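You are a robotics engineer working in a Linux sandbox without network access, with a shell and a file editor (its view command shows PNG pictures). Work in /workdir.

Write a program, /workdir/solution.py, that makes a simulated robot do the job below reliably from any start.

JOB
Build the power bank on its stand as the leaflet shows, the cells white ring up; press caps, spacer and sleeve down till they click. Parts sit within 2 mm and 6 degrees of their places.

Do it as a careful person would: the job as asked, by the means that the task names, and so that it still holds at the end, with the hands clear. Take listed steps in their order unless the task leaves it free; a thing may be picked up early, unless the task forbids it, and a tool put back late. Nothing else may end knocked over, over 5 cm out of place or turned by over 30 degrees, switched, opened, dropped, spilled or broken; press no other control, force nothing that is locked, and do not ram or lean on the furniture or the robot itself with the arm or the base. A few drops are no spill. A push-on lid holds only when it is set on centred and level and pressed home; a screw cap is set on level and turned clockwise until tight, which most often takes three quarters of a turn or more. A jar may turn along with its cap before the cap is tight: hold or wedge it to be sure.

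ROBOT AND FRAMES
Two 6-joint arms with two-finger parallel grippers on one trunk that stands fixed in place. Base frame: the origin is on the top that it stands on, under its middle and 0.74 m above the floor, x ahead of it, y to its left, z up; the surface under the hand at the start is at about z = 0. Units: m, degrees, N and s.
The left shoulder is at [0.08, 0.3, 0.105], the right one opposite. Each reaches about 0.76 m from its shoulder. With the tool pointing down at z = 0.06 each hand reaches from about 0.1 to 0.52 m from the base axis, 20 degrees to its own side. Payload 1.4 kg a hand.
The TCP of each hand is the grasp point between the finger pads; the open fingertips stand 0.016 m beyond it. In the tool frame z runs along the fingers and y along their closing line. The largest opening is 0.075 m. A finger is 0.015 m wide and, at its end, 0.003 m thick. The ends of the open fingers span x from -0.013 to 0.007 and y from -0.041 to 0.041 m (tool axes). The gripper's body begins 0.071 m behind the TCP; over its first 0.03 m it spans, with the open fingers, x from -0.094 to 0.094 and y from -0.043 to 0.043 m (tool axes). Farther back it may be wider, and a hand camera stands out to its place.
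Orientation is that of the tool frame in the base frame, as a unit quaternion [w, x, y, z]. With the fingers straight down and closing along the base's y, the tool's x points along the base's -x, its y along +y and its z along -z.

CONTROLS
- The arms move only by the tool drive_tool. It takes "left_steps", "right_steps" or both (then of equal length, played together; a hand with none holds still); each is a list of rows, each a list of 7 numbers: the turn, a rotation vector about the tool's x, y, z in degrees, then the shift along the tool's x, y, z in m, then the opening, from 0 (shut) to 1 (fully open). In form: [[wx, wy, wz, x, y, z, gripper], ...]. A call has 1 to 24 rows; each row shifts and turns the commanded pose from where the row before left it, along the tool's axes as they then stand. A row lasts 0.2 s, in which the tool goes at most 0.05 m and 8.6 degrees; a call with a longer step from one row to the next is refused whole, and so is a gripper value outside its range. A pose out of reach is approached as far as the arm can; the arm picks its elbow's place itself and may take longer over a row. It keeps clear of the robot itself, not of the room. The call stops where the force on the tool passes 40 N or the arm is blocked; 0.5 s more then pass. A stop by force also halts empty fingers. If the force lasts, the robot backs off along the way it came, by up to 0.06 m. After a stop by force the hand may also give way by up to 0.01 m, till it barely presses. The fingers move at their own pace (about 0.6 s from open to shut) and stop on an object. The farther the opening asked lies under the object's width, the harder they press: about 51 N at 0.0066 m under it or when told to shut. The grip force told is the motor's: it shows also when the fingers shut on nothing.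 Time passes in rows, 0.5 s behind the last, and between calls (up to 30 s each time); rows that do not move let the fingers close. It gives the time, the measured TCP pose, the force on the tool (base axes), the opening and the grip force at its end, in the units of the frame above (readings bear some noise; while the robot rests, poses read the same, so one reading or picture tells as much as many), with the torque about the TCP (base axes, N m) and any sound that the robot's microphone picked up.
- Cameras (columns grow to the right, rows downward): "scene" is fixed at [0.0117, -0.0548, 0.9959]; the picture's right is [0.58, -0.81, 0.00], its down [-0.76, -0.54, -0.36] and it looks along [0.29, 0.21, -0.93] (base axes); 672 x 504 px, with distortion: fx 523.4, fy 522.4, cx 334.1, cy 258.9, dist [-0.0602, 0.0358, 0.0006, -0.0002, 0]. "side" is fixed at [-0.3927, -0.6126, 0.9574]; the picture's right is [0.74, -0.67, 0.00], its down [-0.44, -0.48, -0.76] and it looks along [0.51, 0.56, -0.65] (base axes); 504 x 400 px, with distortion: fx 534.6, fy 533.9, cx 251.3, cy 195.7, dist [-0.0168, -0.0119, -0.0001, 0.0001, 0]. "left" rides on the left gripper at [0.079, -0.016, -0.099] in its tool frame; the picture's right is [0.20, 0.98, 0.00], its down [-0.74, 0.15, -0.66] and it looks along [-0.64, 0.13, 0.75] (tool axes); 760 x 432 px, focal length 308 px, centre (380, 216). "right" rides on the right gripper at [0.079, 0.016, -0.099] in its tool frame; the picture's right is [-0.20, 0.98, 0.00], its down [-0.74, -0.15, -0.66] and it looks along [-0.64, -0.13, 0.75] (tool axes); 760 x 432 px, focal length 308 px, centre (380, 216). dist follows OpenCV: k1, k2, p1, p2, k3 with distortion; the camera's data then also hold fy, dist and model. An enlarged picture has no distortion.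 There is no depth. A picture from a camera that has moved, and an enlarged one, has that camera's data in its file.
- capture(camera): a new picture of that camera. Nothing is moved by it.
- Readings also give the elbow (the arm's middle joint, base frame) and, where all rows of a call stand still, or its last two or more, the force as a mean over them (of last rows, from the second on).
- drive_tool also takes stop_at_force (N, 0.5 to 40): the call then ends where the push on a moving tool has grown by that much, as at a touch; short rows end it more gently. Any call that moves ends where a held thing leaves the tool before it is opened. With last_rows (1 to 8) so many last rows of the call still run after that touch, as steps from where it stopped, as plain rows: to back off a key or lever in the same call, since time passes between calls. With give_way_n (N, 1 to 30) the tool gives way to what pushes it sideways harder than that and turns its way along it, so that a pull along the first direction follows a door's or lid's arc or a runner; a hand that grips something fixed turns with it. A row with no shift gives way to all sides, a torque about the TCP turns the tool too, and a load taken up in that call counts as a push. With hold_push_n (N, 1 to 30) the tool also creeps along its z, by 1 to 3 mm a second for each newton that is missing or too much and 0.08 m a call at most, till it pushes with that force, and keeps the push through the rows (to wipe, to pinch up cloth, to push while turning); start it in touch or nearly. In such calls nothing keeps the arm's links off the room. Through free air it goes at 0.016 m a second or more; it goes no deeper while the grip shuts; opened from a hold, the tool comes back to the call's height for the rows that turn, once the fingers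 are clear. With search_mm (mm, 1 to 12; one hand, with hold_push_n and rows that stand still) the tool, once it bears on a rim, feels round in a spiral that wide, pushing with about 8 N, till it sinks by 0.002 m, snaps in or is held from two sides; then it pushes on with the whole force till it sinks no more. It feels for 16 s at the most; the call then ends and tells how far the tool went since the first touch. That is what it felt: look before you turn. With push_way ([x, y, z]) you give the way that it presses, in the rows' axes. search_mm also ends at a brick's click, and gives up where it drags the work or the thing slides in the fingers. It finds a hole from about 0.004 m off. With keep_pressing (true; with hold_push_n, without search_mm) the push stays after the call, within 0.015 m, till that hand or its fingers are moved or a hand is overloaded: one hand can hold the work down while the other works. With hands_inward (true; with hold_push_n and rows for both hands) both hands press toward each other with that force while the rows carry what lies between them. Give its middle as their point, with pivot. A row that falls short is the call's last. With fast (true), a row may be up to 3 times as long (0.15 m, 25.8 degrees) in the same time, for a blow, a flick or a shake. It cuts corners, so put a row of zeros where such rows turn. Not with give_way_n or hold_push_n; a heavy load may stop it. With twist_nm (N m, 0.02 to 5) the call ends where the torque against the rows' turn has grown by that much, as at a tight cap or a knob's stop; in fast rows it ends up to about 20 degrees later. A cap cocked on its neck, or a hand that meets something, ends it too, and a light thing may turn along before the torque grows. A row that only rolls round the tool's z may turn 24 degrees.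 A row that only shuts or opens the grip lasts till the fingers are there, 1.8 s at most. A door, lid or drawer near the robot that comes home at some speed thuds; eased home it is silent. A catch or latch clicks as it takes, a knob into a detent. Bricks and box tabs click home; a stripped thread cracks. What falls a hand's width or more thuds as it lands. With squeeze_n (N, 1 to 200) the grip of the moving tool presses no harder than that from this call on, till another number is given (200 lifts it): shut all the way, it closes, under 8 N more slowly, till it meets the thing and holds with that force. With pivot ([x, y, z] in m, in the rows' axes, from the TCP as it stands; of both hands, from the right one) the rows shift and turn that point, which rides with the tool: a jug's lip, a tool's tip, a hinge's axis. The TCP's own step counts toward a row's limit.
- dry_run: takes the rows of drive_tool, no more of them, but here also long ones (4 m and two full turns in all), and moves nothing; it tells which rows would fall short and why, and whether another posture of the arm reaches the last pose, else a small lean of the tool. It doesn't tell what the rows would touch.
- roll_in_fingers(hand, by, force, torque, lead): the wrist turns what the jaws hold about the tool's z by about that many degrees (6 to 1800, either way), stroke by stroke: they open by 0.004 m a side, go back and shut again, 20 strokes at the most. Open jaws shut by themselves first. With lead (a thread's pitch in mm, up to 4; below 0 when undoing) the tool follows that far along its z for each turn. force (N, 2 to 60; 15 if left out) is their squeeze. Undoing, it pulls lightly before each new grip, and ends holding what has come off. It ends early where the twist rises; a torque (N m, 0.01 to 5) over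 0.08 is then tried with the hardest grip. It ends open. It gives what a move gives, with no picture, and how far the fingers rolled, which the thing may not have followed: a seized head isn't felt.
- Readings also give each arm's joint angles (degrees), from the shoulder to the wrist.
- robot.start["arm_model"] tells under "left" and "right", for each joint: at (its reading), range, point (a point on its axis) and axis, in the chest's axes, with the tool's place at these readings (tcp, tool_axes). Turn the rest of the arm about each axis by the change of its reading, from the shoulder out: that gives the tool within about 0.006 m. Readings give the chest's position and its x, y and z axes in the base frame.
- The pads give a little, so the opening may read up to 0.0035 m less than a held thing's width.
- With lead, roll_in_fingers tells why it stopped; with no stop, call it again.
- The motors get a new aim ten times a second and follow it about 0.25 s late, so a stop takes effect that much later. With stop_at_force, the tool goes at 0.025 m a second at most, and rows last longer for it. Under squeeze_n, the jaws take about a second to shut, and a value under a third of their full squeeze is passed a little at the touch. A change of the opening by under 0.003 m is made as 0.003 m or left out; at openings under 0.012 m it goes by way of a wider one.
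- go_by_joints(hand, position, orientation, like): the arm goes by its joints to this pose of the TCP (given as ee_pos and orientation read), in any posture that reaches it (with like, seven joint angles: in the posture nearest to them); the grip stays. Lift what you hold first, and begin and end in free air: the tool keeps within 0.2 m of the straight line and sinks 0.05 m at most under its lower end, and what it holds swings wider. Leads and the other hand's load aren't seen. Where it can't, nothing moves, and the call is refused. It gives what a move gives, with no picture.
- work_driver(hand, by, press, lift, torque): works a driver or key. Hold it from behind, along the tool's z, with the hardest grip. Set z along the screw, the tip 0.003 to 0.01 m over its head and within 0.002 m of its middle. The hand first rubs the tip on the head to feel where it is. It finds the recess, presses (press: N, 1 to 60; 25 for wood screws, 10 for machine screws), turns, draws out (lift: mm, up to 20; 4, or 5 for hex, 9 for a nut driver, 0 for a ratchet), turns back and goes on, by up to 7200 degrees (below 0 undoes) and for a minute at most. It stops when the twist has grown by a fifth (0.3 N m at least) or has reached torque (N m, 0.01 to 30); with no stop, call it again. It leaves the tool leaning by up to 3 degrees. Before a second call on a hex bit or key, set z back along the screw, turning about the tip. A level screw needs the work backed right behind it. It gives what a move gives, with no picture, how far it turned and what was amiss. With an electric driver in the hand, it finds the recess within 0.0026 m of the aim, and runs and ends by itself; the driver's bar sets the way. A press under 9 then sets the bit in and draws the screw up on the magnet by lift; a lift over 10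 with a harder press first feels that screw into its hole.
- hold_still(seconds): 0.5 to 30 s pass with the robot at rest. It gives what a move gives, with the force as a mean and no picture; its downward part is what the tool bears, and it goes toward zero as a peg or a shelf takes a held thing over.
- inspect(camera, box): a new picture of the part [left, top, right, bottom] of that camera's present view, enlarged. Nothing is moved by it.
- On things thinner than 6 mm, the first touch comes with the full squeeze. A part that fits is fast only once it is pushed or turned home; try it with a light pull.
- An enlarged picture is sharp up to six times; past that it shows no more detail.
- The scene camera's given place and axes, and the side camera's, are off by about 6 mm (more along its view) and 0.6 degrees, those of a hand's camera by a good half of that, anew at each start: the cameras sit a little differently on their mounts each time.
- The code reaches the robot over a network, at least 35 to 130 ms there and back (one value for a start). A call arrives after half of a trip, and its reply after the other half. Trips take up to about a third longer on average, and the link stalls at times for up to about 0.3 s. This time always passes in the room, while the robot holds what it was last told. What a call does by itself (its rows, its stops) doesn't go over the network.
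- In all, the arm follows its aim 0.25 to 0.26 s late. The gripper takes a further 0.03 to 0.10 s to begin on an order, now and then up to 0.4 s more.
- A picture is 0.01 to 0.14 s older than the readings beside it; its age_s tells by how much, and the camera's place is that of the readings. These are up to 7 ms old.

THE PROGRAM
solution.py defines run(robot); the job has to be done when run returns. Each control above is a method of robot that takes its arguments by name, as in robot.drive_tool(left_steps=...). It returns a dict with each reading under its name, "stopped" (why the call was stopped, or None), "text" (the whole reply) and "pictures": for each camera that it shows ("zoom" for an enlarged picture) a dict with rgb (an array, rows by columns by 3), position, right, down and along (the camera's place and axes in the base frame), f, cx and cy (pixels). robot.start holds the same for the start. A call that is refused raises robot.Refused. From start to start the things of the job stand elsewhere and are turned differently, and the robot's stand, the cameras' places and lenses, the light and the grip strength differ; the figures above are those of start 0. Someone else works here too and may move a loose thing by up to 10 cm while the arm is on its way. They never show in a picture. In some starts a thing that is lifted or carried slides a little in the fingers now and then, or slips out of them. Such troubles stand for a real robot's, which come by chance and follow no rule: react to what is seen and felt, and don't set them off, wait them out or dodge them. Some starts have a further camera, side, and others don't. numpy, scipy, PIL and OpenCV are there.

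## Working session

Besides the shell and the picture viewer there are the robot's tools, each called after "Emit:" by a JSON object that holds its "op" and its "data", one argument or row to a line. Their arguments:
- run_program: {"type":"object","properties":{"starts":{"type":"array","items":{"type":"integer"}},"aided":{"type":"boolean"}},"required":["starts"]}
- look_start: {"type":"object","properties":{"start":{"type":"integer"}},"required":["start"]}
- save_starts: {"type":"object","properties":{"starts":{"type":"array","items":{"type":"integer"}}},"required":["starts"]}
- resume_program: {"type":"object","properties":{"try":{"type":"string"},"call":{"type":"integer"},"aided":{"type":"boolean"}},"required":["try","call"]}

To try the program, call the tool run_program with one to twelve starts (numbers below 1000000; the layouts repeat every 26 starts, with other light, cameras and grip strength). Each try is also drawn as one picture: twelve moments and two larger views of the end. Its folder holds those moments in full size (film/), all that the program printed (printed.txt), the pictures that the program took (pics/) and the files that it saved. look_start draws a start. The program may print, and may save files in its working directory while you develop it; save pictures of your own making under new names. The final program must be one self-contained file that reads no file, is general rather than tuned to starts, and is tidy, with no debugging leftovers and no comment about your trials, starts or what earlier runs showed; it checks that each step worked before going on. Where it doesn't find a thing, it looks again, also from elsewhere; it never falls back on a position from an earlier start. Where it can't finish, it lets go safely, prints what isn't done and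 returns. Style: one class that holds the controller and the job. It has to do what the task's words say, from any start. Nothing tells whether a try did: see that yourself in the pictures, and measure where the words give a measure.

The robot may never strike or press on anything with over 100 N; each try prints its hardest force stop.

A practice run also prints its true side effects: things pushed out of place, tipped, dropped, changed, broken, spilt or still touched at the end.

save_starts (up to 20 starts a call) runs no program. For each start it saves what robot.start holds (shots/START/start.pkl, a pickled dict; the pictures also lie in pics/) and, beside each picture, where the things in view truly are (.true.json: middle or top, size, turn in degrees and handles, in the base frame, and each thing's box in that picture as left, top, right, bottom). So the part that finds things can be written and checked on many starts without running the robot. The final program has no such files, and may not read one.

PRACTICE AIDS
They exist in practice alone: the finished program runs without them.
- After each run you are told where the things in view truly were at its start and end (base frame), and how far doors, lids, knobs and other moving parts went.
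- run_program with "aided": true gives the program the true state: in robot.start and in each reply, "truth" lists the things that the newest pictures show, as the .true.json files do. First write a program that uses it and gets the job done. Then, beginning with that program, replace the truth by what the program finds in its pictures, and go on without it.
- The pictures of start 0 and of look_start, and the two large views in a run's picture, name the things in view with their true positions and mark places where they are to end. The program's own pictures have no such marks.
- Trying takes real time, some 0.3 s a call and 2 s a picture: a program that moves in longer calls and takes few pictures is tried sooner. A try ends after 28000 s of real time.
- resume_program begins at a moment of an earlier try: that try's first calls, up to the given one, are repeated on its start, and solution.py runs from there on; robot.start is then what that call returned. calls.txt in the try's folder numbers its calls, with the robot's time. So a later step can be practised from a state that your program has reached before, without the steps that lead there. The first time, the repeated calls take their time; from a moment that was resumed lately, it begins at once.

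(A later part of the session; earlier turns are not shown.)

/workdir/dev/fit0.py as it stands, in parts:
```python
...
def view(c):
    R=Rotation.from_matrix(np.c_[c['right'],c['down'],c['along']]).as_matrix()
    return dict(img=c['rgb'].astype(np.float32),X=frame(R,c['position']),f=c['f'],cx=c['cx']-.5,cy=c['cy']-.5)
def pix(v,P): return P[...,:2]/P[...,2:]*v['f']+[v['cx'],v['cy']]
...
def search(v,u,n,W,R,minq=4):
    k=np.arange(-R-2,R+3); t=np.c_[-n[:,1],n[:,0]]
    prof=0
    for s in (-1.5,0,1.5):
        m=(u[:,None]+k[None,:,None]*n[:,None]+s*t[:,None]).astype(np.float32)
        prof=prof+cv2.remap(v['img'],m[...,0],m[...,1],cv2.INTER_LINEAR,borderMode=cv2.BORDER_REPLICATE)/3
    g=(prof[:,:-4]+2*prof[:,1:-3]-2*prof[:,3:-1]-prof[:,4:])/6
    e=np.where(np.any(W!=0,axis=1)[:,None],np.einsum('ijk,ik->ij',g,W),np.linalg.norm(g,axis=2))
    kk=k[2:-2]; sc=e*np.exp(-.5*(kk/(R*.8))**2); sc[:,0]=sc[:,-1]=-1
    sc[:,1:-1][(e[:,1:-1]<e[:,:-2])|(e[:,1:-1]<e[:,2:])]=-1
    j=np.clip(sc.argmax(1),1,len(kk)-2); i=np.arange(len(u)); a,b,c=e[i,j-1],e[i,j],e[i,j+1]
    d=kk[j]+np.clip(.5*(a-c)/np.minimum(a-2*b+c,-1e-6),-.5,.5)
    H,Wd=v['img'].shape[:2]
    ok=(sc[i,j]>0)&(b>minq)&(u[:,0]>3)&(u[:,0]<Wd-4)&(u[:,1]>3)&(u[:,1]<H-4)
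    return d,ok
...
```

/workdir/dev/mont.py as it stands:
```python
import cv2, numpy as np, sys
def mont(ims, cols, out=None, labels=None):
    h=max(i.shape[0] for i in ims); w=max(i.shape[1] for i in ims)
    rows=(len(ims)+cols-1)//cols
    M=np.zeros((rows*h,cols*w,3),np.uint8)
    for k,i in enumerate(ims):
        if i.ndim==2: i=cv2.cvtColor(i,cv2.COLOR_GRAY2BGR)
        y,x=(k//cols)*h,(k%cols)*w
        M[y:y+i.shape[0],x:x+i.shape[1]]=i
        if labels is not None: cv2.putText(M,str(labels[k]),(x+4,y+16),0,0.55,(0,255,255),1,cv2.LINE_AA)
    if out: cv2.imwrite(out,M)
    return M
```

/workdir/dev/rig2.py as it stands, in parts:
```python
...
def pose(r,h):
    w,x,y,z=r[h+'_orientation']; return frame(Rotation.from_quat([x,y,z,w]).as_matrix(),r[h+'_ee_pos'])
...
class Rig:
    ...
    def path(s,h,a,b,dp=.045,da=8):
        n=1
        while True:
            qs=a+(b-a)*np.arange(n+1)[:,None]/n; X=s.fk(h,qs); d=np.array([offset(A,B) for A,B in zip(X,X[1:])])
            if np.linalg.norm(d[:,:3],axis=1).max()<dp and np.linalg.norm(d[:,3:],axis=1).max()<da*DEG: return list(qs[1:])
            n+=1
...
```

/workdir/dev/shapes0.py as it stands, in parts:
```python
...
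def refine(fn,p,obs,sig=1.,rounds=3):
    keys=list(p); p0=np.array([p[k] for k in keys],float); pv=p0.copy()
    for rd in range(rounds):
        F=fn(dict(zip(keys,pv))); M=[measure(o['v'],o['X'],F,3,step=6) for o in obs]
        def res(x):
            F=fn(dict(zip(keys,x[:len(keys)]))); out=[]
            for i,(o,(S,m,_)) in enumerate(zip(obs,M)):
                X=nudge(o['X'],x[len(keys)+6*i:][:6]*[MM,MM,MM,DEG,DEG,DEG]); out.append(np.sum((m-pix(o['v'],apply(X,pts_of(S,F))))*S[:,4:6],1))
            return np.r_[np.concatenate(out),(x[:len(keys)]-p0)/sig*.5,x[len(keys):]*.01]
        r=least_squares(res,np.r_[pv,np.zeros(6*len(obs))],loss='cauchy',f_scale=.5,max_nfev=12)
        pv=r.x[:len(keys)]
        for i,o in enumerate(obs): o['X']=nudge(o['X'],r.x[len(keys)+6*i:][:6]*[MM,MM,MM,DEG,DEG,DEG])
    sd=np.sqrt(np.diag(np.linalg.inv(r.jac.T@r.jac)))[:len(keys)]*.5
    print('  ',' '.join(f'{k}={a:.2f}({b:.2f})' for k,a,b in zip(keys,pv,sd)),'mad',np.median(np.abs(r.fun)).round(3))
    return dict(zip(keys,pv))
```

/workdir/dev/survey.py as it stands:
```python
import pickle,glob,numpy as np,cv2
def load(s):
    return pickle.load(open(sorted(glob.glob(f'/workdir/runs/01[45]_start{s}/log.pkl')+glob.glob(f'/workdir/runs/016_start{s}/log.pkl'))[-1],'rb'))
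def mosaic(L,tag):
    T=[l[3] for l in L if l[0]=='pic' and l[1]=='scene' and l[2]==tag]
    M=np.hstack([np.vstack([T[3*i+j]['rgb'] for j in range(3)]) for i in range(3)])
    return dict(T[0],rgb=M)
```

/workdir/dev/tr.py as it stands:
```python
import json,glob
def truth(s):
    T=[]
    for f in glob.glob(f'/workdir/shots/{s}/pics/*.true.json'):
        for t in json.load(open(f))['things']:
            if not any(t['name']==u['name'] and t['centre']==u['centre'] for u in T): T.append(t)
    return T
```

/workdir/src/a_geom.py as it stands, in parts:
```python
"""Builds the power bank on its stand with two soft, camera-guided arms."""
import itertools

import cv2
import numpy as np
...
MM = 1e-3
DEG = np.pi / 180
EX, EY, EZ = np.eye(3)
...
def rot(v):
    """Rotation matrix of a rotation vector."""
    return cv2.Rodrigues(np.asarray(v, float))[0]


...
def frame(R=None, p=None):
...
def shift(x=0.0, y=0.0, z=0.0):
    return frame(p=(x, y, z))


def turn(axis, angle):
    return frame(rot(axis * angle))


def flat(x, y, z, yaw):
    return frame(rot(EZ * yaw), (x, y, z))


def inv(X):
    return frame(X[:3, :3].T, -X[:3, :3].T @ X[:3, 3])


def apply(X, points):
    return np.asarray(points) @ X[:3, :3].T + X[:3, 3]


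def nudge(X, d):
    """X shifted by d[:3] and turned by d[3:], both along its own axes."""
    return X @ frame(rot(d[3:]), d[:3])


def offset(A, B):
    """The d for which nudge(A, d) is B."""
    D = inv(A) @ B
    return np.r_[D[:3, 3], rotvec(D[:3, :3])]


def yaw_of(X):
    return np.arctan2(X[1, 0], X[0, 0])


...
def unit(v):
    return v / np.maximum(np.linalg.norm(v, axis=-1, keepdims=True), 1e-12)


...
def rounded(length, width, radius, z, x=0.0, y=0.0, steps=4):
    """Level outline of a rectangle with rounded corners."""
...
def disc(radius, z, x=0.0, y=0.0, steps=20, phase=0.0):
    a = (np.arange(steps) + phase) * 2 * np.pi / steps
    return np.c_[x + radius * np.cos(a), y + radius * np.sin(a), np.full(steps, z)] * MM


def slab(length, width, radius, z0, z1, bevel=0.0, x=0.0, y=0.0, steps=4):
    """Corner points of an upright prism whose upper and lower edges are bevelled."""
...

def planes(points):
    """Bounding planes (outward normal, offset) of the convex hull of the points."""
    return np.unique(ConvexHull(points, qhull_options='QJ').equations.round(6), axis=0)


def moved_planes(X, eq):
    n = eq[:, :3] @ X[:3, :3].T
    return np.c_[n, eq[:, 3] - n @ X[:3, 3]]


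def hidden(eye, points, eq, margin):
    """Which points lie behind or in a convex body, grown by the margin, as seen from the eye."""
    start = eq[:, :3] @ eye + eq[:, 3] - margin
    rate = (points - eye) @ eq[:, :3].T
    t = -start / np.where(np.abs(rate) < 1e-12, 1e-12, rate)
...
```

View /workdir/v/a.png

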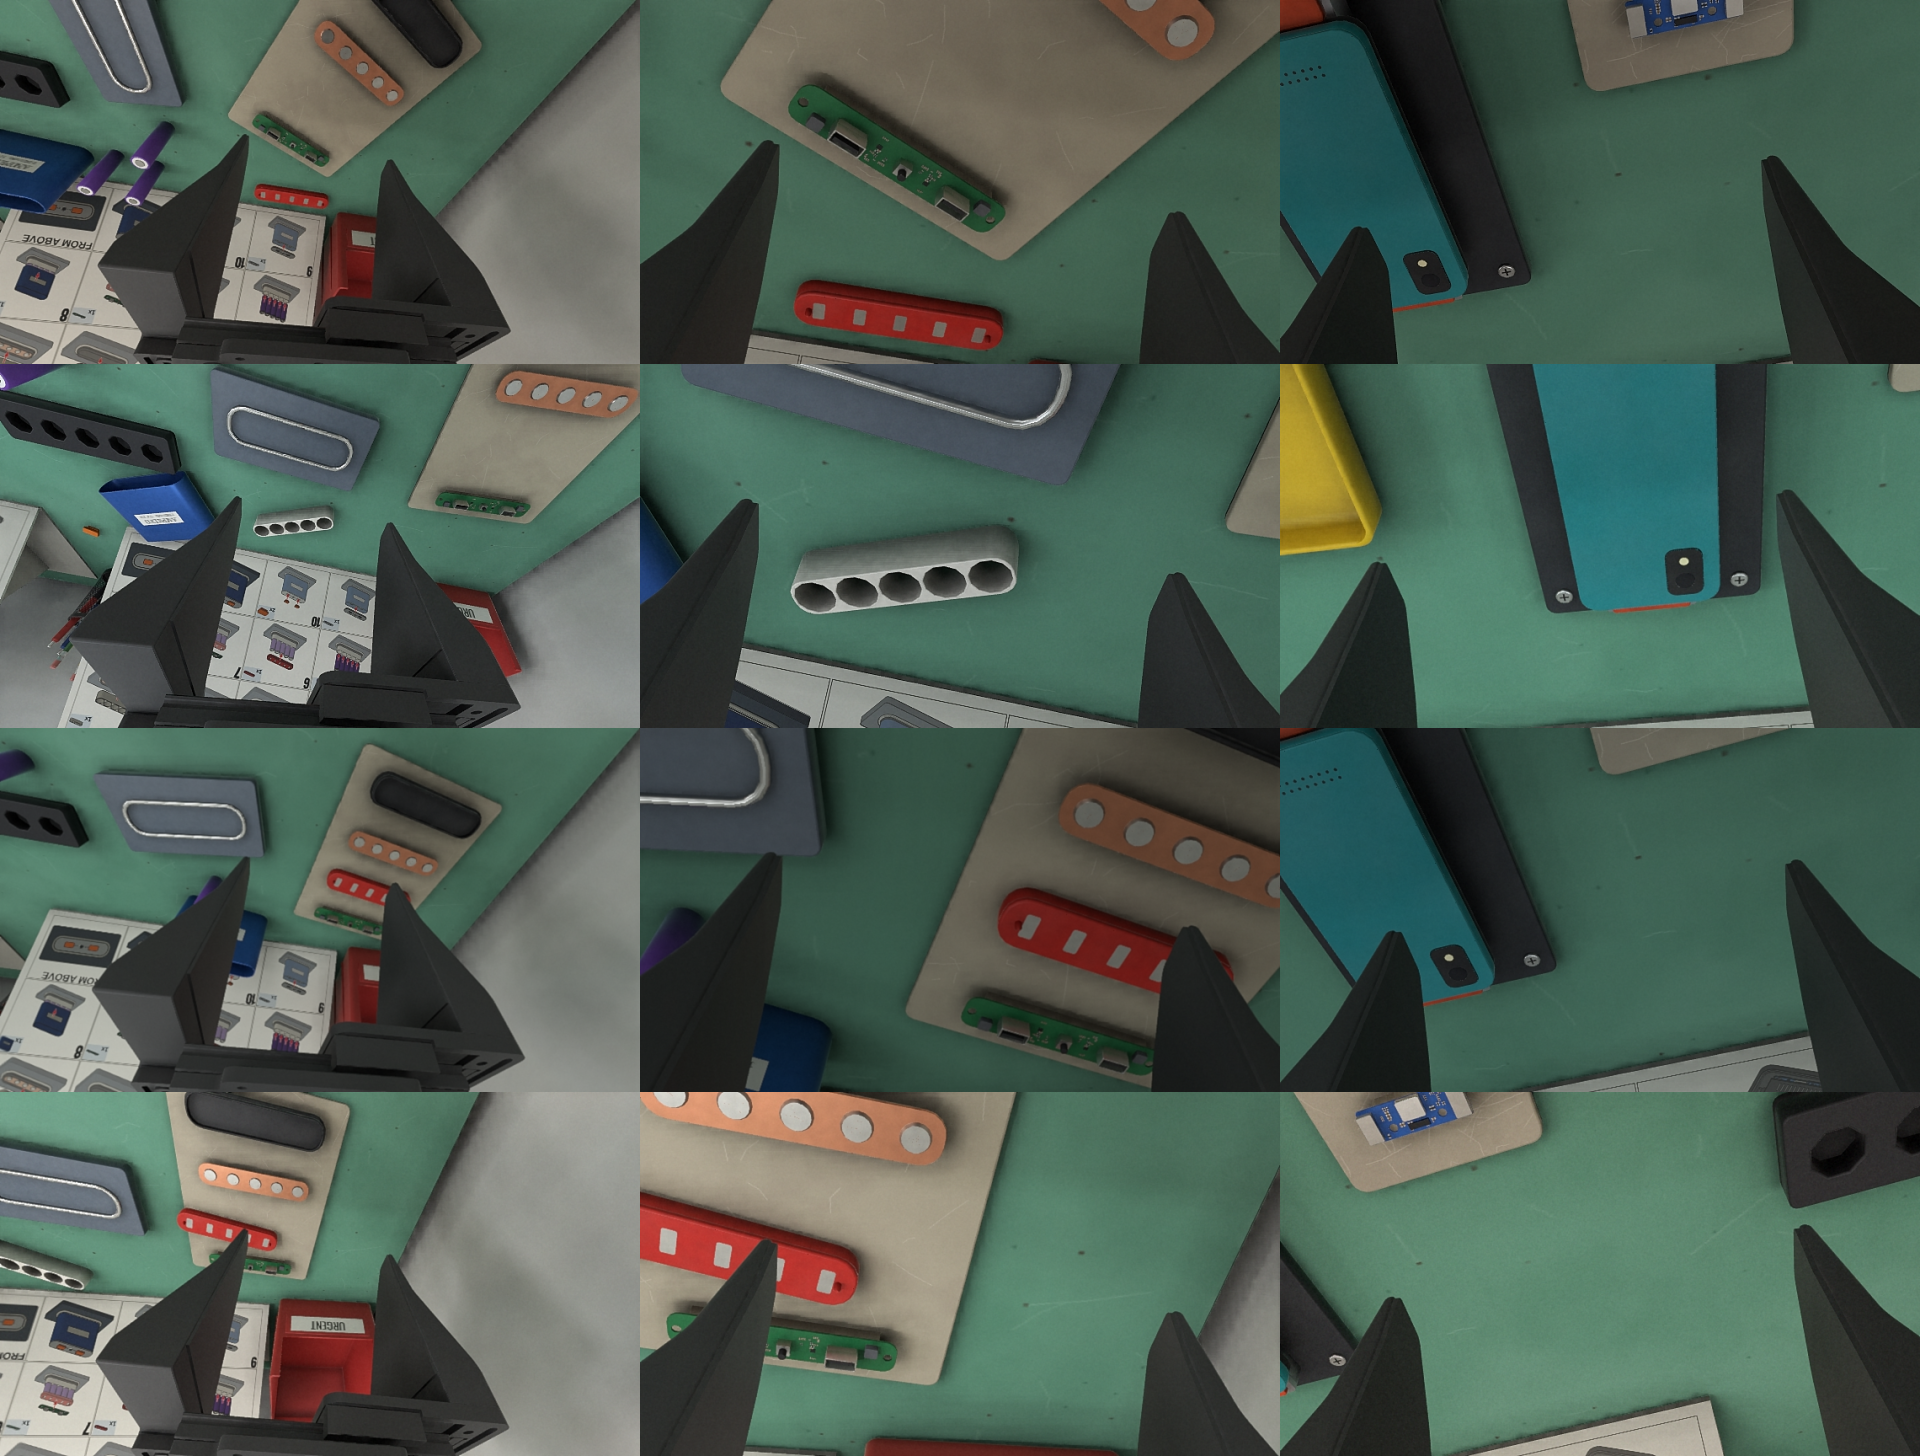

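```bash
cd /workdir/dev; python3 - <<'E'
from survey import *
from mont import mont
ims=[]
for s,h in ((26,'right'),(34,'right'),(28,'left')):
    c=[l[3] for l in load(s) if l[0]=='pic' and l[1]==h and l[2]=='fing'][0]['rgb'][...,::-1]
    c=(255*(c/255.)**.55).astype(np.uint8)
    for x,y in (((100,290),(590,220)) if h=='right' else ((125,215),(630,300))):
        ims.append(cv2.resize(cv2.getRectSubPix(c,(110,150),(x,y)),None,fx=3,fy=3,interpolation=cv2.INTER_CUBIC))
L=pickle.load(open('../runs/008_start8/log.pkl','rb'))
P=[l for l in L if l[0]=='pic' and l[2].startswith('fing')]
print([(l[1],l[2],l[4][l[1]+'_width'],round(l[3]['f'])) for l in P])
mont(ims,6,'../v/a.png')
E
```

```text
[('left', 'fing1', 0.0751, 308), ('left', 'fingz', 0.0751, 443), ('left', 'fing0.6', 0.045, 308), ('left', 'fingz0.6', 0.045, 898), ('left', 'fing0.3', 0.023, 308), ('left', 'fingz0.3', 0.023, 898), ('left', 'fing0', 0.0, 308), ('left', 'fingz0', 0.0, 898), ('left', 'fing1', 0.0749, 308), ('left', 'fingz1', 0.0749, 898), ('right', 'fing1', 0.0751, 308), ('right', 'fingz', 0.0751, 443), ('right', 'fing0.6', 0.045, 308), ('right', 'fingz0.6', 0.045, 898), ('right', 'fing0.3', 0.023, 308), ('right', 'fingz0.3', 0.023, 898), ('right', 'fing0', 0.0, 308), ('right', 'fingz0', 0.0, 898), ('right', 'fing1', 0.0751, 308), ('right', 'fingz1', 0.0751, 898)]
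```

View /workdir/v/a.png

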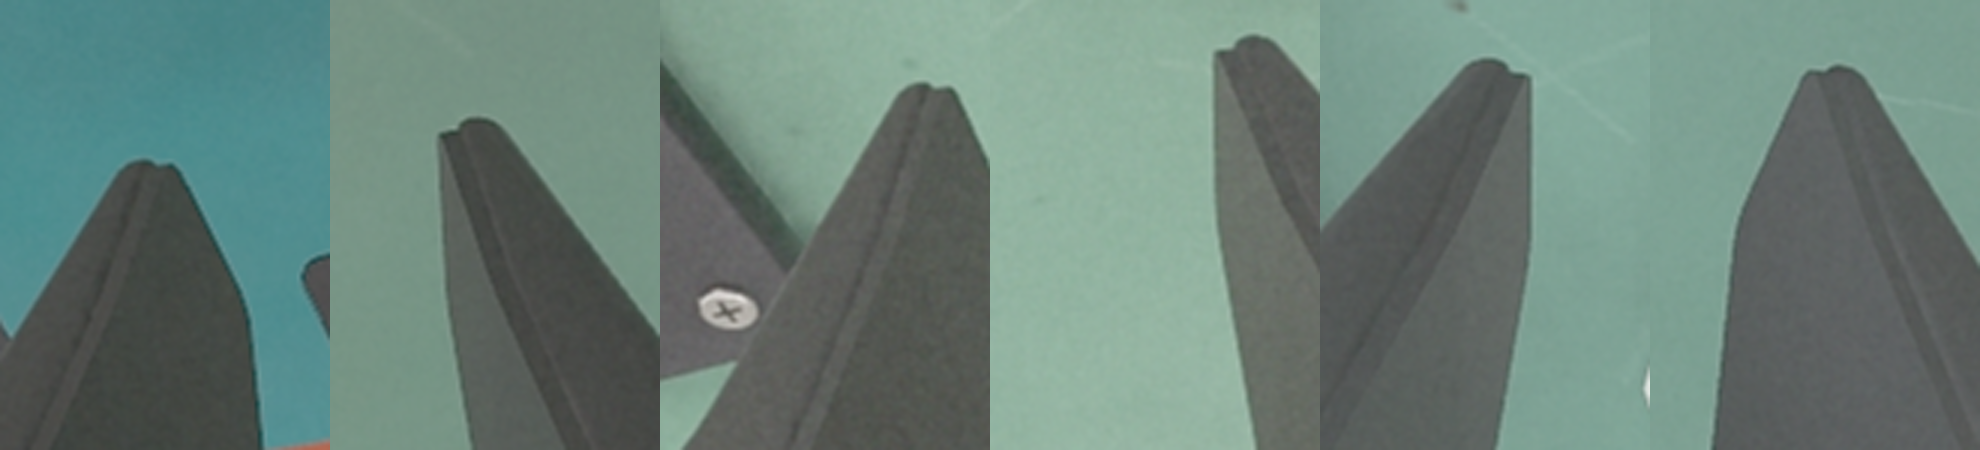

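```bash
cd /workdir; python3 - <<'E'
s=open('src/a_geom.py').read()
s=s.replace("import itertools\n","import itertools\nfrom types import SimpleNamespace as Record\n")
s=s.replace('''def yaw_of(X):''','''def adjoint(X):
    """Carries a small shift and turn from the axes of X to those that X is given in."""
    R, p = X[:3, :3], X[:3, 3]
    return np.block([[R, np.cross(p, R.T).T], [np.zeros((3, 3)), R]])


def spread(*sigma):
    """Covariance of a pose from three shifts in mm and three turns in degrees."""
    return np.diag(np.multiply(sigma, [MM] * 3 + [DEG] * 3) ** 2)


def yaw_of(X):''')
a=s.index('def planes(points)')
s=s[:a]+'''def planes(points):
    """Bounding planes (outward normal, offset) of the convex hull of the points."""
    return np.unique(ConvexHull(points).equations.round(5), axis=0)


def hidden(eye, points, bounds, margin):
    """Which points lie behind or in a convex body, grown by the margin, as seen from the eye."""
    start = bounds[:, :3] @ eye + bounds[:, 3] - margin
    rate = (points - eye) @ bounds[:, :3].T
    t = -start / np.where(np.abs(rate) < 1e-12, 1e-12, rate)
    enter = np.where(rate < 0, t, 0).max(axis=1)
    leave = np.where(rate >= 0, t, 1).min(axis=1)
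    return enter < np.minimum(leave, 1)
'''
open('src/a_geom.py','w').write(s)
E
cat > src/c_shapes.py <<'E'


# ---------------------------------------------------------------- the parts

def model(bodies, loops=()):
    """A thing as convex bodies and level loops on the first of them. Each comes with the colour
    weights under which its inside is brighter than its surroundings (None: its outline is unused)."""
    corners = np.vstack([points for points, _ in bodies])
    return Record(bodies=bodies, loops=loops, bounds=[planes(points) for points, _ in bodies],
                  corners=corners[ConvexHull(corners).vertices], low=corners.min(0), high=corners.max(0))


def finger(side):
    """One finger, from its pad's plane outward."""
    tip = [(4.9, 0, 16), (-6, 0, 16), (4.9, 1, 16), (5.3, 2, 16), (6, 2.8, 14.8), (-6, 2.7, 15),
           (7, 0, -3), (-22, 0, -3), (6.5, 7.4, -3), (-22, 7.4, -3)]
    root = [(7, 0, -2), (-22, 0, -2), (7, 7.4, -2), (-22, 7.4, -2), (-55, 0, -32),
            (7, 0, -57), (-95, 0, -45), (-95, 30, -45), (7, 31, -45), (7, 31, -57)]
    scale = np.array([1, side, 1]) * MM
    return model([(tip * scale, DARK), (root * scale, None)])


DARK, LIGHT = (-0.25, -0.45, -0.3), (0.7, -0.1, 0.4)
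ROW = np.arange(-2, 3) * 21.0
PINS, PORTS = (-47.0, 47.0), (-26.0, 26.0)
MODELS = {
    'stand': model([(slab(150, 80, 5.7, 0, 15, 0.8), (-0.1, -0.9, 1))],
                   [(rounded(121.5, 37.3, 16.6, 16.5), (0.5, 0.5, 0)), (rounded(115, 30.8, 13.1, 16.5), (-0.5, -0.5, 0))]),
    'foot cap': model([(np.vstack([slab(113.4, 29.4, 12.4, 0, 4.5, 0.6), slab(109.6, 26, 11, 5, 9.8, 0.3)]),
                        (-0.4, -0.4, -0.2))]),
    'plate': model([(slab(105.2, 21.4, 8.8, 0, 1.2), (1, -0.6, -0.4))] +
                   [(np.vstack([disc(5.8, 1.2, x), disc(5.2, 3, x)]), (-0.9, 0.1, 0.8)) for x in ROW]),
    'spacer': model([(slab(106, 22, 9.5, 0, 22), LIGHT)], [(disc(9.6, 22, x, steps=12), DARK) for x in ROW]),
    'cell': model([(np.vstack([disc(9.15, 0), disc(9.15, 65)]), (0.5, -1, 0.6))], [(disc(7.8, 65), (0, 1, 0))]),
    'bridge': model([(slab(109.6, 25.4, 10.7, 0, 10.3, 1), (1, -1, 0))],
                    [(rounded(6.2, 12.2, 1, 10.4, x), (0, 0.5, 0.5)) for x in ROW]),
    'board': model([(slab(101.8, 18.5, 5.8, 0, 1.6), (-1, 0.7, -0.2))] +
                   [(slab(14.2, 6.6, 0.3, 1.6, 10.2, 0, x, steps=1), (1, -0.8, 0)) for x in PORTS],
                   [(disc(1.85, 1.6, x), (1, -0.6, 0)) for x in PINS]),
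    'sleeve': model([(slab(113.4, 29.4, 12.4, 0, 86), (-0.4, -0.6, 1))]),
    'top cap': model([(slab(113.4, 29.4, 12.4, 4, 7, 0.5), LIGHT), (slab(109.6, 26, 11, 0, 4), None)],
                     [(rounded(15.6, 7.6, 0.3, 7, x), DARK) for x in PORTS] + [(disc(4.5, 7), DARK)]),
    'dust cap': model([(slab(20, 12, 2.6, 5, 9, 0.6), (1, -0.4, -0.6)), (slab(14, 6.5, 1, 0, 5), None)]),
    'finger+': finger(1),
    'finger-': finger(-1),
}
E
cat > src/d_vision.py <<'E'


# ---------------------------------------------------------------- pictures

TABLE_COLOUR = np.array([72.0, 125.0, 100.0], np.float32)


def table_gain(rgb):
    """Gains that bring the green table top to its usual colour; None where it doesn't show."""
    r, g, b = (pixels := rgb[::4, ::4].reshape(-1, 3).astype(np.float32)).T
    table = pixels[(g > 1.3 * r) & (g > 1.06 * b) & (b > 1.05 * r) & (g < 2.6 * r) & (g > 40) & (g < 250)]
    if len(table) < 0.04 * len(pixels):
        return None
    lit = table[table[:, 1] >= np.median(table[:, 1])]
    return TABLE_COLOUR / np.median(lit, axis=0)


def camera_pose(picture):
    axes = np.c_[picture['right'], picture['down'], picture['along']]
    return frame(Rotation.from_matrix(axes).as_matrix(), picture['position'])


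def pixels(view, points):
    """Where points in the camera's axes lie in the view."""
    return points[..., :2] / np.maximum(points[..., 2:], 1e-3) * view.f + view.centre


def rays(view, where):
    where = (np.asarray(where, float) - view.centre) / view.f
    return np.concatenate([where, np.ones_like(where[..., :1])], -1)


def inside(view, where, border=0):
    height, width = view.image.shape[:2]
    return np.all((where >= border) & (where <= [width - 1 - border, height - 1 - border]), -1)


def sample(image, where):
    where = np.asarray(where, np.float32)
    return cv2.remap(image, where[..., 0], where[..., 1], cv2.INTER_LINEAR, borderMode=cv2.BORDER_REPLICATE)


def shrunk(view, factor):
    if factor <= 1:
        return view
    image = cv2.resize(view.image, None, fx=1 / factor, fy=1 / factor, interpolation=cv2.INTER_AREA)
    return Record(image=image, f=view.f / factor, centre=(view.centre + 0.5) / factor - 0.5)


def outline(view, X, shape, step, blockers=()):
    """Points on the edges that the shape shows from pose X in the camera's axes, about a step of pixels
    apart, with their outward normals in the picture, their colour weights and the share that is in sight.
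    Blockers are (pose in the camera's axes, model, margin)."""
    eye = inv(X)[:3, 3]
    lines = [(points, weights, k, True) for k, (points, weights) in enumerate(shape.bodies) if weights]
    lines += [(points, weights, 0, False) for points, weights in shape.loops if eye[2] > points[0, 2]]
    found = []
    for points, weights, owner, hull in lines:
        seen = apply(X, points)
        where = pixels(view, seen)
        a = cv2.convexHull(where.astype(np.float32), returnPoints=False)[:, 0] if hull else np.arange(len(points))
        b = np.roll(a, -1)
        along = where[b] - where[a]
        length = np.linalg.norm(along, axis=1) + 1e-9
        count = int(np.clip(length.sum() / step, 10, 400))
        run = (np.arange(count) + 0.5) * length.sum() / count
        k = np.searchsorted(np.cumsum(length), run)
        t = 1 + (run - np.cumsum(length)[k]) / length[k]
        t = (t * seen[a[k], 2] / (t * seen[a[k], 2] + (1 - t) * seen[b[k], 2]))[:, None]
        sense = np.sign(np.sum(where[a, 0] * where[b, 1] - where[a, 1] * where[b, 0]))
        found.append(np.c_[points[a[k]] * (1 - t) + points[b[k]] * t, sense * unit(along[k])[:, ::-1] * [1, -1],
                           np.tile(weights, (count, 1)), np.full(count, owner)])
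    found = np.vstack(found)
    points, owner = found[:, :3], found[:, 8]
    shown = np.ones(len(points), bool)
    for k, bounds in enumerate(shape.bounds):
        shown &= (owner == k) | ~hidden(eye, points + unit(eye - points) * MM, bounds, 0.15 * MM)
    seen = apply(X, points)
    clear = shown & inside(view, pixels(view, seen), 4) & (seen[:, 2] > 0.02)
    for Y, other, margin in blockers:
        ends = apply(inv(Y), seen - unit(seen) * (2.5 * margin + 0.5 * MM))
        for bounds in other.bounds:
            clear &= ~hidden(inv(Y)[:3, 3], ends, bounds, margin)
    found = found[clear]
    return found[:, :3], found[:, 3:5], found[:, 5:8], clear.sum() / max(shown.sum(), 1)


def edge_offsets(view, where, normals, weights, reach):
    """How far along each normal the best edge of the wanted colour lies, and whether there is one."""
    steps = np.arange(-reach - 3, reach + 4)
    line = where[:, None] + steps[None, :, None] * normals[:, None]
    aside = 1.5 * (normals[:, ::-1] * [-1, 1])[:, None]
    profile = np.einsum('ijk,ik->ij', sum(sample(view.image, line + k * aside) for k in (-1, 0, 1)) / 3, weights)
    fall = (profile[:, :-4] + 2 * profile[:, 1:-3] - 2 * profile[:, 3:-1] - profile[:, 4:]) / 6
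    steps = steps[3:-3]
    peak = (fall[:, 1:-1] >= fall[:, :-2]) & (fall[:, 1:-1] >= fall[:, 2:])
    score = np.where(peak, fall[:, 1:-1] * np.exp(-0.5 * (steps / (0.8 * reach)) ** 2), -1)
    i, j = np.arange(len(where)), score.argmax(1)
    before, best, after = fall[i, j], fall[i, j + 1], fall[i, j + 2]
    fine = np.clip(0.5 * (before - after) / np.minimum(before - 2 * best + after, -1e-6), -0.5, 0.5)
    return steps[j] + fine, (score[i, j] > 0) & (best > 3)


def pixel_rates(view, X, points, normals):
    """How far edge points move along their normals in the picture as the pose is nudged."""
    seen = apply(X, points)
    g = np.c_[normals, -np.sum(normals * seen[:, :2], 1) / seen[:, 2]] * view.f / seen[:, 2:] @ X[:3, :3]
    return np.c_[g, np.cross(points, g)]


def rough_pose(view, X, shape, prior, blockers):
    """The best match of the outline among poses that the prior allows, and the step of that search in pixels."""
    middle = (shape.low + shape.high) / 2
    rates = pixel_rates(view, X, np.tile(middle, (2, 1)), np.eye(2))
    scatter = rates @ prior @ rates.T
    reach = min(3 * np.sqrt(np.linalg.eigvalsh(scatter)[-1]) + 3, 300)
    factor = max(1.0, reach / 18)
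    small = shrunk(view, factor)
    smooth = cv2.GaussianBlur(small.image, (0, 0), 0.9)
    slopes = [cv2.Sobel(smooth, -1, 1, 0) / -8, cv2.Sobel(smooth, -1, 0, 1) / -8]
    span = np.arange(-round(reach / factor), round(reach / factor) + 1)
    moves = np.stack(np.meshgrid(span, span), -1).reshape(-1, 2)
    unlikely = 0.02 * np.sum(moves @ np.linalg.inv(scatter / factor ** 2 + np.eye(2)) * moves, 1)
    toward = unit(X[:3, :3].T @ apply(X, middle))
    radius = shape.high[0] * small.f / X[2, 3]

    def tries(sigma):
        count = min(int(2.5 * sigma * radius / 2 + 0.5), 5)
        return np.linspace(-2.5 * sigma, 2.5 * sigma, 2 * count + 1) if count else [0.0]

    best = (-np.inf, X, moves[0] * 0)
    for yaw, scale in itertools.product(tries(np.sqrt(prior[5, 5])),
                                        tries(np.sqrt(toward @ prior[:3, :3] @ toward) / X[2, 3])):
        Y = nudge(X, np.r_[toward * scale * X[2, 3], 0, 0, yaw])
        points, normals, weights, _ = outline(small, Y, shape, max(2, radius / 9), blockers)
        if len(points) < 6:
            continue
        where = pixels(small, apply(Y, points))[:, None] + moves
        score = np.zeros(len(moves))
        for w in np.unique(weights, axis=0):
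            these = np.all(weights == w, 1)
            fall = sum(sample(slope @ w.astype(np.float32), where[these]) * normals[these, k, None]
                       for k, slope in enumerate(slopes))
            score += np.clip(fall, -3, 6).sum(0)
        score = score / len(points) - unlikely
        if score.max() > best[0]:
            best = (score.max(), Y, moves[score.argmax()])
    _, Y, move = best
    ray = unit(apply(Y, middle))
    swing = frame(rot(np.cross(ray, unit(rays(small, pixels(small, ray) + move)))))
    d = offset(X, Y) + prior @ rates.T @ np.linalg.solve(scatter + 1e-3 * np.eye(2), move * factor)
    Z = nudge(X, d)
    Z[:3, 3] += unit(apply(swing @ Y, middle)) * np.linalg.norm(apply(Z, middle)) - apply(Z, middle)
    return Z, factor


def fit_pose(view, X, shape, prior, blockers=()):
    """Fits the shape's edges to the view, starting from the expected pose X with its covariance.
    Gives the pose, the information that the picture holds about it, the share of the edges in sight
    that was matched, and the share that is in sight; None where next to nothing is."""
    points, normals, _, _ = outline(view, X, shape, 12, blockers)
    if len(points) < 5:
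        return None
    rates = pixel_rates(view, X, points, normals)
    reach = 2.5 * np.sqrt(np.sum(rates @ prior * rates, 1).mean())
    Y = X
    if reach > 9:
        Y, factor = rough_pose(view, X, shape, prior, blockers)
        reach = 4 * factor
    stiffness = np.linalg.inv(prior)
    for reach in (max(reach, 4), max(reach / 1.5, 4), max(reach / 2.5, 3), max(reach / 4, 3), 3):
        level = shrunk(view, reach / 7)
        reach = int(round(min(reach, 7)))
        points, normals, weights, share = outline(level, Y, shape, 4, blockers)
        if len(points) < 8:
            return None
        where = pixels(level, apply(Y, points))
        offsets, good = edge_offsets(level, where, normals, weights, reach)
        goal = where + offsets[:, None] * normals
        for _ in range(3):
            miss = np.sum((goal - pixels(level, apply(Y, points))) * normals, 1)
            rates = pixel_rates(level, Y, points, normals)
            w = good / (1 + (miss / (0.35 * reach)) ** 2) ** 2 * min(1.0, 60 / len(points))
            information = rates.T @ (rates * w[:, None])
            Y = nudge(Y, np.linalg.solve(information + stiffness, rates.T @ (w * miss) + stiffness @ offset(Y, X)))
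    close = max(1.2, 0.3 * MM * view.f / Y[2, 3])
    return Record(pose=Y, information=information, match=np.mean(good & (np.abs(miss) < close)), share=share)
E
cat > dev/lib.py <<'E'
import glob,pickle,time,sys
for _f in sorted(glob.glob('/workdir/src/*.py')): exec(compile(open(_f).read(),_f,'exec'))
np.set_printoptions(precision=3,suppress=True,linewidth=200)
from mont import mont
from tr import truth
KIND={'steel assembly stand':'stand','black foot cap':'foot cap','copper contact plate':'plate','white cell spacer':'spacer','purple round cell':'cell','red cell bridge':'bridge','green charger board':'board','blue metal sleeve':'sleeve','grey top cap':'top cap','orange dust cap':'dust cap'}
def rpose(r,h):
    w,x,y,z=r[h+'_orientation']; return frame(Rotation.from_quat([x,y,z,w]).as_matrix(),r[h+'_ee_pos'])
def mkview(c,gain=None):
    g=table_gain(c['rgb']) if gain is None else gain
    if g is None: g=np.ones(3,np.float32)
    return Record(image=c['rgb'].astype(np.float32)*g.astype(np.float32),f=c['f'],centre=np.array([c['cx'],c['cy']])-.5,pose=camera_pose(c),gain=g)
def draw(v,items,k=1,gamma=1):
    im=(255*np.clip(v.image[...,::-1]/255,0,1)**gamma).astype(np.uint8)
    if k!=1: im=cv2.resize(im,None,fx=k,fy=k,interpolation=cv2.INTER_CUBIC)
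    im=np.ascontiguousarray(im)
    for it in items:
        X,sh=it[:2]; P=outline(v,X,sh,4/k,it[2] if len(it)>2 else ())[0]
        for p in np.round((pixels(v,apply(X,P))+.5)*k-.5).astype(int): im[p[1],p[0]]=(0,255,255)
    return im
def cropat(v,X,im,half,k=1):
    c=pixels(v,X[:3,3])*k; return cv2.getRectSubPix(im,(2*half[0],2*half[1]),(float(round(c[0])),float(round(c[1]))))
def tpose(t):
    k=KIND[t['name']]; x,y,z=t['centre']
    if k=='sleeve' and t['foot_top_z'][1]-t['foot_top_z'][0]<.05:
        return flat(x,y,.0147,t['yaw']*DEG)@turn(EX,np.pi/2)@shift(z=-.043)
    return flat(x,y,t['foot_top_z'][0],t['yaw']*DEG)
E
cd dev; cat > /tmp/a.py <<'E'
import sys; sys.path.insert(0,'/workdir/dev')
from lib import *
from survey import load
ims=[]
both=lambda w:model([(MODELS['finger+'].bodies[0][0]+[0,w/2,0],DARK),(MODELS['finger-'].bodies[0][0]-[0,w/2,0],DARK),(MODELS['finger+'].bodies[1][0]+[0,w/2,0],None),(MODELS['finger-'].bodies[1][0]-[0,w/2,0],None)])
for s in range(26,38):
    for l in load(s):
        if l[0]=='pic' and l[2]=='fing':
            h=l[1]; v=mkview(l[3]); X=inv(v.pose)@rpose(l[4],h); sh=both(l[4][h+'_width'])
            C=adjoint(inv(X))@spread(3.5,3.5,3.5,.35,.35,.35)@adjoint(inv(X)).T
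            t=time.time(); f=fit_pose(v,X,sh,C)
            print(s,h,offset(X,f.pose)/np.array([MM]*3+[DEG]*3),round(f.match,2),round(f.share,2),round(time.time()-t,2),v.gain)
            if len(ims)<6:
                im=draw(v,[(f.pose,sh)],3,.6)
                for y in(-1,1): ims.append(cropat(v,f.pose@shift(0,y*.04,.008),im,(165,225),3))
mont(ims,6,'../v/a.png')
E
python3 /tmp/a.py
```

```text
26 left [-2.393 -0.934 -0.229 -0.012 -0.034  0.02 ] 0.76 0.96 0.02 [1.043 1.225 1.19 ]
26 right [-1.83  -2.957 -3.629  0.066 -0.091  0.1  ] 0.76 0.93 0.02 [1.108 1.289 1.25 ]
27 left [-1.651 -4.354  1.381 -0.112 -0.023  0.29 ] 0.69 0.97 0.02 [1.2   1.404 1.351]
27 right [ 4.31  -0.491  1.761 -0.103  0.137  0.133] 0.43 1.0 0.02 [1.108 1.276 1.19 ]
28 left [ 2.878 -3.88  -4.939  0.101 -0.05  -0.066] 0.72 0.96 0.02 [1.    1.116 1.042]
28 right [ 0.062 -0.768  0.881  0.028 -0.044  0.017] 0.77 0.99 0.02 [0.867 0.94  0.901]
29 left [-1.092 -1.262 -0.291  0.017 -0.045 -0.041] 0.75 0.96 0.02 [1.143 1.404 1.493]
29 right [ 4.206  2.682 -3.838 -0.07  -0.075  0.023] 0.61 0.97 0.02 [0.9   1.033 1.042]
30 left [-4.622 -1.212 -0.434 -0.144 -0.049  0.247] 0.69 0.93 0.02 [1.2   1.374 1.333]
30 right [ 4.422  1.79  -6.285  0.069  0.014 -0.073] 0.74 0.96 0.02 [0.889 1.042 1.042]
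31 left [ 3.477  0.252  3.155 -0.299  0.248  0.328] 0.47 1.0 0.02 [1.22  1.359 1.299]
31 right [ 6.937 -3.473 -1.939 -0.161  0.055  0.501] 0.66 1.0 0.02 [1.075 1.202 1.136]
32 left [-3.506  0.228  0.253 -0.105 -0.049  0.151] 0.75 0.95 0.02 [0.947 1.087 1.064]
32 right [-0.971  5.918  4.721 -0.313  0.091  0.132] 0.45 1.0 0.02 [0.867 1.016 0.98 ]
33 left [ 3.245  0.413 -0.848  0.007  0.045 -0.063] 0.68 0.98 0.02 [1.358 1.524 1.449]
33 right [-1.678  2.791  2.124  0.015  0.011 -0.182] 0.72 0.98 0.02 [1.161 1.276 1.205]
34 left [-1.203 -0.47  -1.031 -0.173 -0.026  0.207] 0.72 0.95 0.02 [0.828 0.962 0.926]
34 right [ 0.253  2.236 -0.127 -0.042 -0.047  0.015] 0.74 0.97 0.02 [0.75  0.912 0.885]
35 left [-6.783  4.073  2.452 -0.195 -0.01   0.194] 0.69 0.94 0.02 [0.911 1.116 1.064]
35 right [-3.163  0.633 -0.385  0.22  -0.075 -0.282] 0.75 0.95 0.02 [1.091 1.238 1.149]
36 left [ 5.319  2.715 -1.275 -0.12  -0.026 -0.002] 0.75 0.99 0.02 [0.72  0.828 0.8  ]
36 right [ 0.111 -1.694 -3.233  0.079  0.035 -0.045] 0.69 0.95 0.02 [0.661 0.776 0.763]
37 left [ 1.249 -0.748  1.101 -0.059  0.036  0.144] 0.7 0.97 0.02 [1.043 1.25  1.266]
37 right [-5.472 -0.523  0.041  0.053 -0.018 -0.136] 0.55 0.92 0.02 [0.837 1.008 1.01 ]
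```

View /workdir/v/a.png

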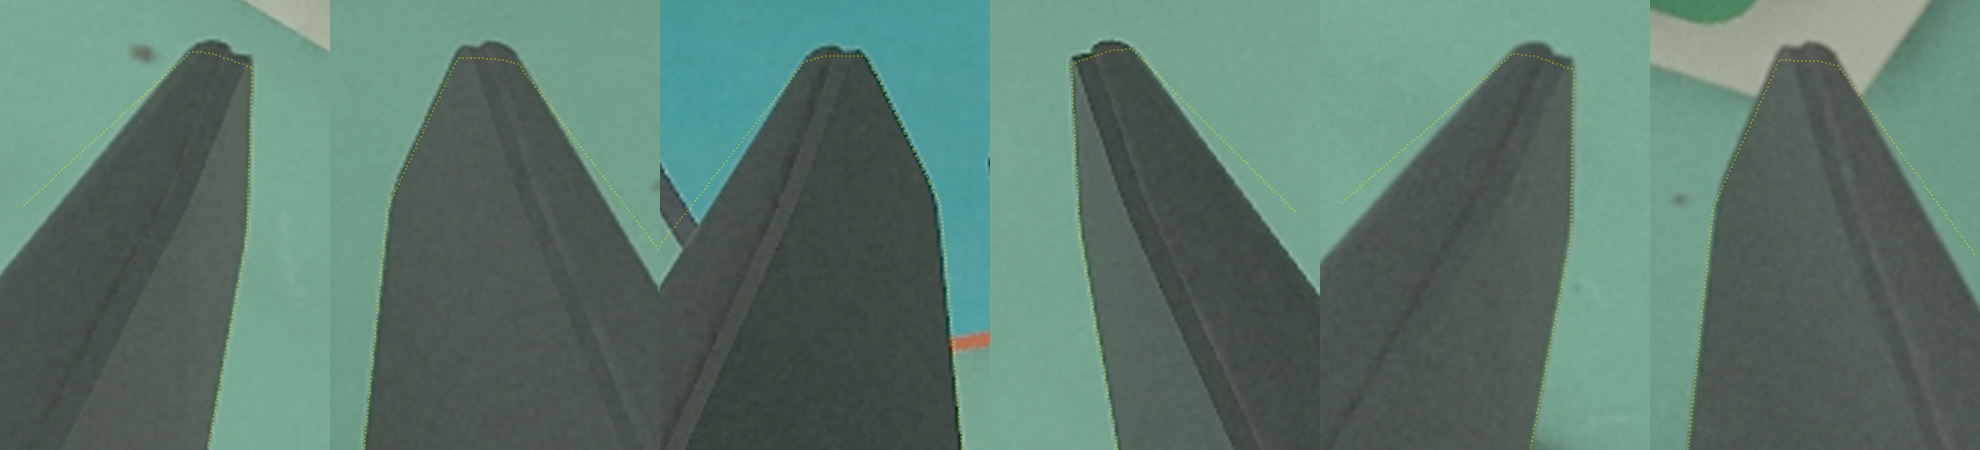

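```bash
cd /workdir/dev; cat > refine.py <<'E'
from lib import *
from scipy.optimize import least_squares
from scipy.sparse import lil_matrix
def lines_of(sh): return [(p,w,True) for p,w in sh.bodies if w]+[(p,w,False) for p,w in sh.loops]
def sdist(v,X,pts,m):
    u=pixels(v,apply(X,pts)); u=u[cv2.convexHull(u.astype(np.float32),returnPoints=False)[:,0]]
    d=unit(np.roll(u,-1,0)-u); n=np.c_[d[:,1],-d[:,0]]; n*=np.sign(np.sum((u-u.mean(0))*n,1).mean())
    return (m@n.T-np.sum(n*u,1)).max(1)
def refine(fn,p,obs,sig=1.,rounds=3,reach=4,step=6,prior=None,fixed=()):
    """fn(p)->(bodies,loops). obs: dict(v,X,blockers,[X0,W])"""
    keys=[k for k in p if k not in fixed]; p0=np.array([p[k] for k in keys],float); pv=p0.copy(); U=np.array([MM]*3+[DEG]*3); nk=len(keys)
    mk=lambda x:fn({**p,**dict(zip(keys,x))})
    for rd in range(rounds):
        sh=model(*mk(pv)); M=[]
        for o in obs:
            P,n,W,_=outline(o['v'],o['X'],sh,step,o.get('blockers',())); u=pixels(o['v'],apply(o['X'],P))
            d,ok=edge_offsets(o['v'],u,n,W,reach); L=lines_of(sh)
            D=np.array([np.abs(sdist(o['v'],o['X'],l[0],u))+9*np.any(W!=l[1],axis=1) for l in L]).argmin(0)
            M.append([(k,(u+d[:,None]*n)[ok&(D==k)]) for k in range(len(L)) if np.any(ok&(D==k))])
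        def res(x):
            b,l=mk(x[:nk]); L=[q for q,w in b if w]+[q for q,w in l]; out=[]
            for i,(o,Mi) in enumerate(zip(obs,M)):
                X=nudge(o['X'],x[nk+6*i:][:6]*U); out+=[sdist(o['v'],X,L[k],m) for k,m in Mi]
                out.append(o['W']@offset(o['X0'],X) if 'W' in o else x[nk+6*i:][:6]*.01)
            return np.r_[np.concatenate(out),(x[:nk]-p0)/sig*.5]
        ns=[sum(len(m) for k,m in Mi)+6 for Mi in M]; S=lil_matrix((sum(ns)+nk,nk+6*len(obs))); S[:,:nk]=1; a=0
        for i,c in enumerate(ns): S[a:a+c,nk+6*i:nk+6*i+6]=1; a+=c
        x=np.r_[pv,np.zeros(6*len(obs))]; S=S.toarray()>0
        for it in range(5):
            r=res(x); Jm=np.zeros(S.shape)
            for k in range(nk): e=np.zeros(len(x)); e[k]=.02; Jm[:,k]=(res(x+e)-r)/.02
            for k in range(6):
                e=np.zeros(len(x)); e[nk+k::6]=.01; Jm[:,nk+k::6]=((res(x+e)-r)/.01)[:,None]*S[:,nk+k::6]
            w=1/(1+(r/(.2*reach))**2); w[-nk:]=1; a=0
            for c in ns: a+=c; w[a-6:a]=1
            A=Jm.T@(Jm*w[:,None]); x=x-np.linalg.solve(A+1e-2*np.eye(len(x)),Jm.T@(w*r))
        pv=x[:nk]
        for i,o in enumerate(obs): o['X']=nudge(o['X'],x[nk+6*i:][:6]*U)
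    sd=np.sqrt(np.diag(np.linalg.inv(A+1e-6*np.eye(len(x)))))[:nk]*.5
    print('  ',' '.join(f'{k}={a:.2f}({b:.2f})' for k,a,b in zip(keys,pv,sd)),'mad',np.median(np.abs(r)).round(3))
    return {**p,**dict(zip(keys,pv))}
E
cat > /tmp/a.py <<'E'
import sys; sys.path.insert(0,'/workdir/dev')
from refine import *
from survey import load
def fn(p,w=75.):
    tip=np.array([(p['xf'],0,p['zt']),(p['xb'],0,p['zt']),(p['xf']+p['e1'],1.7,p['zt']+p['g']),(p['xf']+p['e2'],p['t1'],p['zt']-1),
       (6,0,-3),(p['xs'],0,-3),(p['xk'],p['t2'],-3),(p['xs']+2,4,-3)])+[0,w/2,0]
    root=np.array([(9,0,-1.5),(-22,0,-1.5),(9,8,-1.5),(-22,8,-1.5),(-55,0,-32),(7,0,-57),(-95,0,-45),(-95,30,-45),(7,31,-45),(7,31,-57)])+[0,w/2,0]
    return [(tip*[1,s,1]*MM,DARK) for s in(1,-1)]+[(root*[1,s,1]*MM,None) for s in(1,-1)],[]
p=dict(xf=5.3,zt=16,xb=-6,e1=.3,g=.2,e2=.5,t1=2.6,xs=-22,xk=6,t2=5.5)
obs=[]
for s in range(26,38):
    for l in load(s):
        if l[0]=='pic' and l[2]=='fing':
            h=l[1]; v=mkview(l[3]); X=inv(v.pose)@rpose(l[4],h)
            C=adjoint(inv(X))@spread(3.5,3.5,3.5,.35,.35,.35)@adjoint(inv(X)).T
            f=fit_pose(v,X,model(*fn(p)),C); obs.append(dict(v=v,X=f.pose,X0=X,C=C,W=np.linalg.cholesky(np.linalg.inv(C)).T*.7,s=s,h=h,w=l[4][h+'_width']))
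for k in range(3):
    p=refine(fn,p,obs,sig=2,rounds=2,reach=4-(k>1),step=3,fixed=('zt',))
    for o in obs: f=fit_pose(o['v'],o['X0'],model(*fn(p)),o['C']); o['X']=f.pose; o['m']=f.match
D=np.array([np.r_[offset(o['X0'],o['X'])/np.array([MM]*3+[DEG]*3),o['m'],o['w']*1e3] for o in obs]); print(D.mean(0),D.std(0),D[:,6].min()); print(D[::2].mean(0),D[1::2].mean(0))
ims=[]
for o in obs[:3]:
    im=draw(o['v'],[(o['X'],model(*fn(p)))],3,.6)
    for y in(-1,1): ims.append(cropat(o['v'],o['X']@shift(0,y*.04,.008),im,(165,225),3))
mont(ims,6,'../v/a.png')
E
time python3 /tmp/a.py
```

```text
   xf=6.24(0.35) xb=-4.18(0.36) e1=1.20(0.05) g=-0.56(0.08) e2=1.03(0.03) t1=2.70(0.02) xs=-20.86(0.35) xk=7.25(0.36) t2=5.90(0.05) mad 0.1
   xf=6.49(0.21) xb=-3.94(0.21) e1=1.25(0.05) g=-0.61(0.07) e2=1.03(0.03) t1=2.71(0.02) xs=-20.59(0.21) xk=7.55(0.21) t2=5.85(0.05) mad 0.102
   xf=6.81(0.22) xb=-3.60(0.22) e1=1.24(0.05) g=-0.59(0.07) e2=1.01(0.03) t1=2.73(0.02) xs=-20.32(0.22) xk=7.81(0.22) t2=5.90(0.05) mad 0.093
[-0.892 -0.553 -0.909 -0.021 -0.014 -0.006  0.946 75.   ] [4.235 2.913 3.88  0.152 0.079 0.134 0.093 0.071] 0.6390977443609023
[-1.447 -0.892 -0.493 -0.099 -0.035 -0.034  0.961 75.   ] [-0.337 -0.214 -1.324  0.056  0.006  0.022  0.93  75.   ]
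real	0m5.412s
user	0m8.106s
sys	0m0.133s
```

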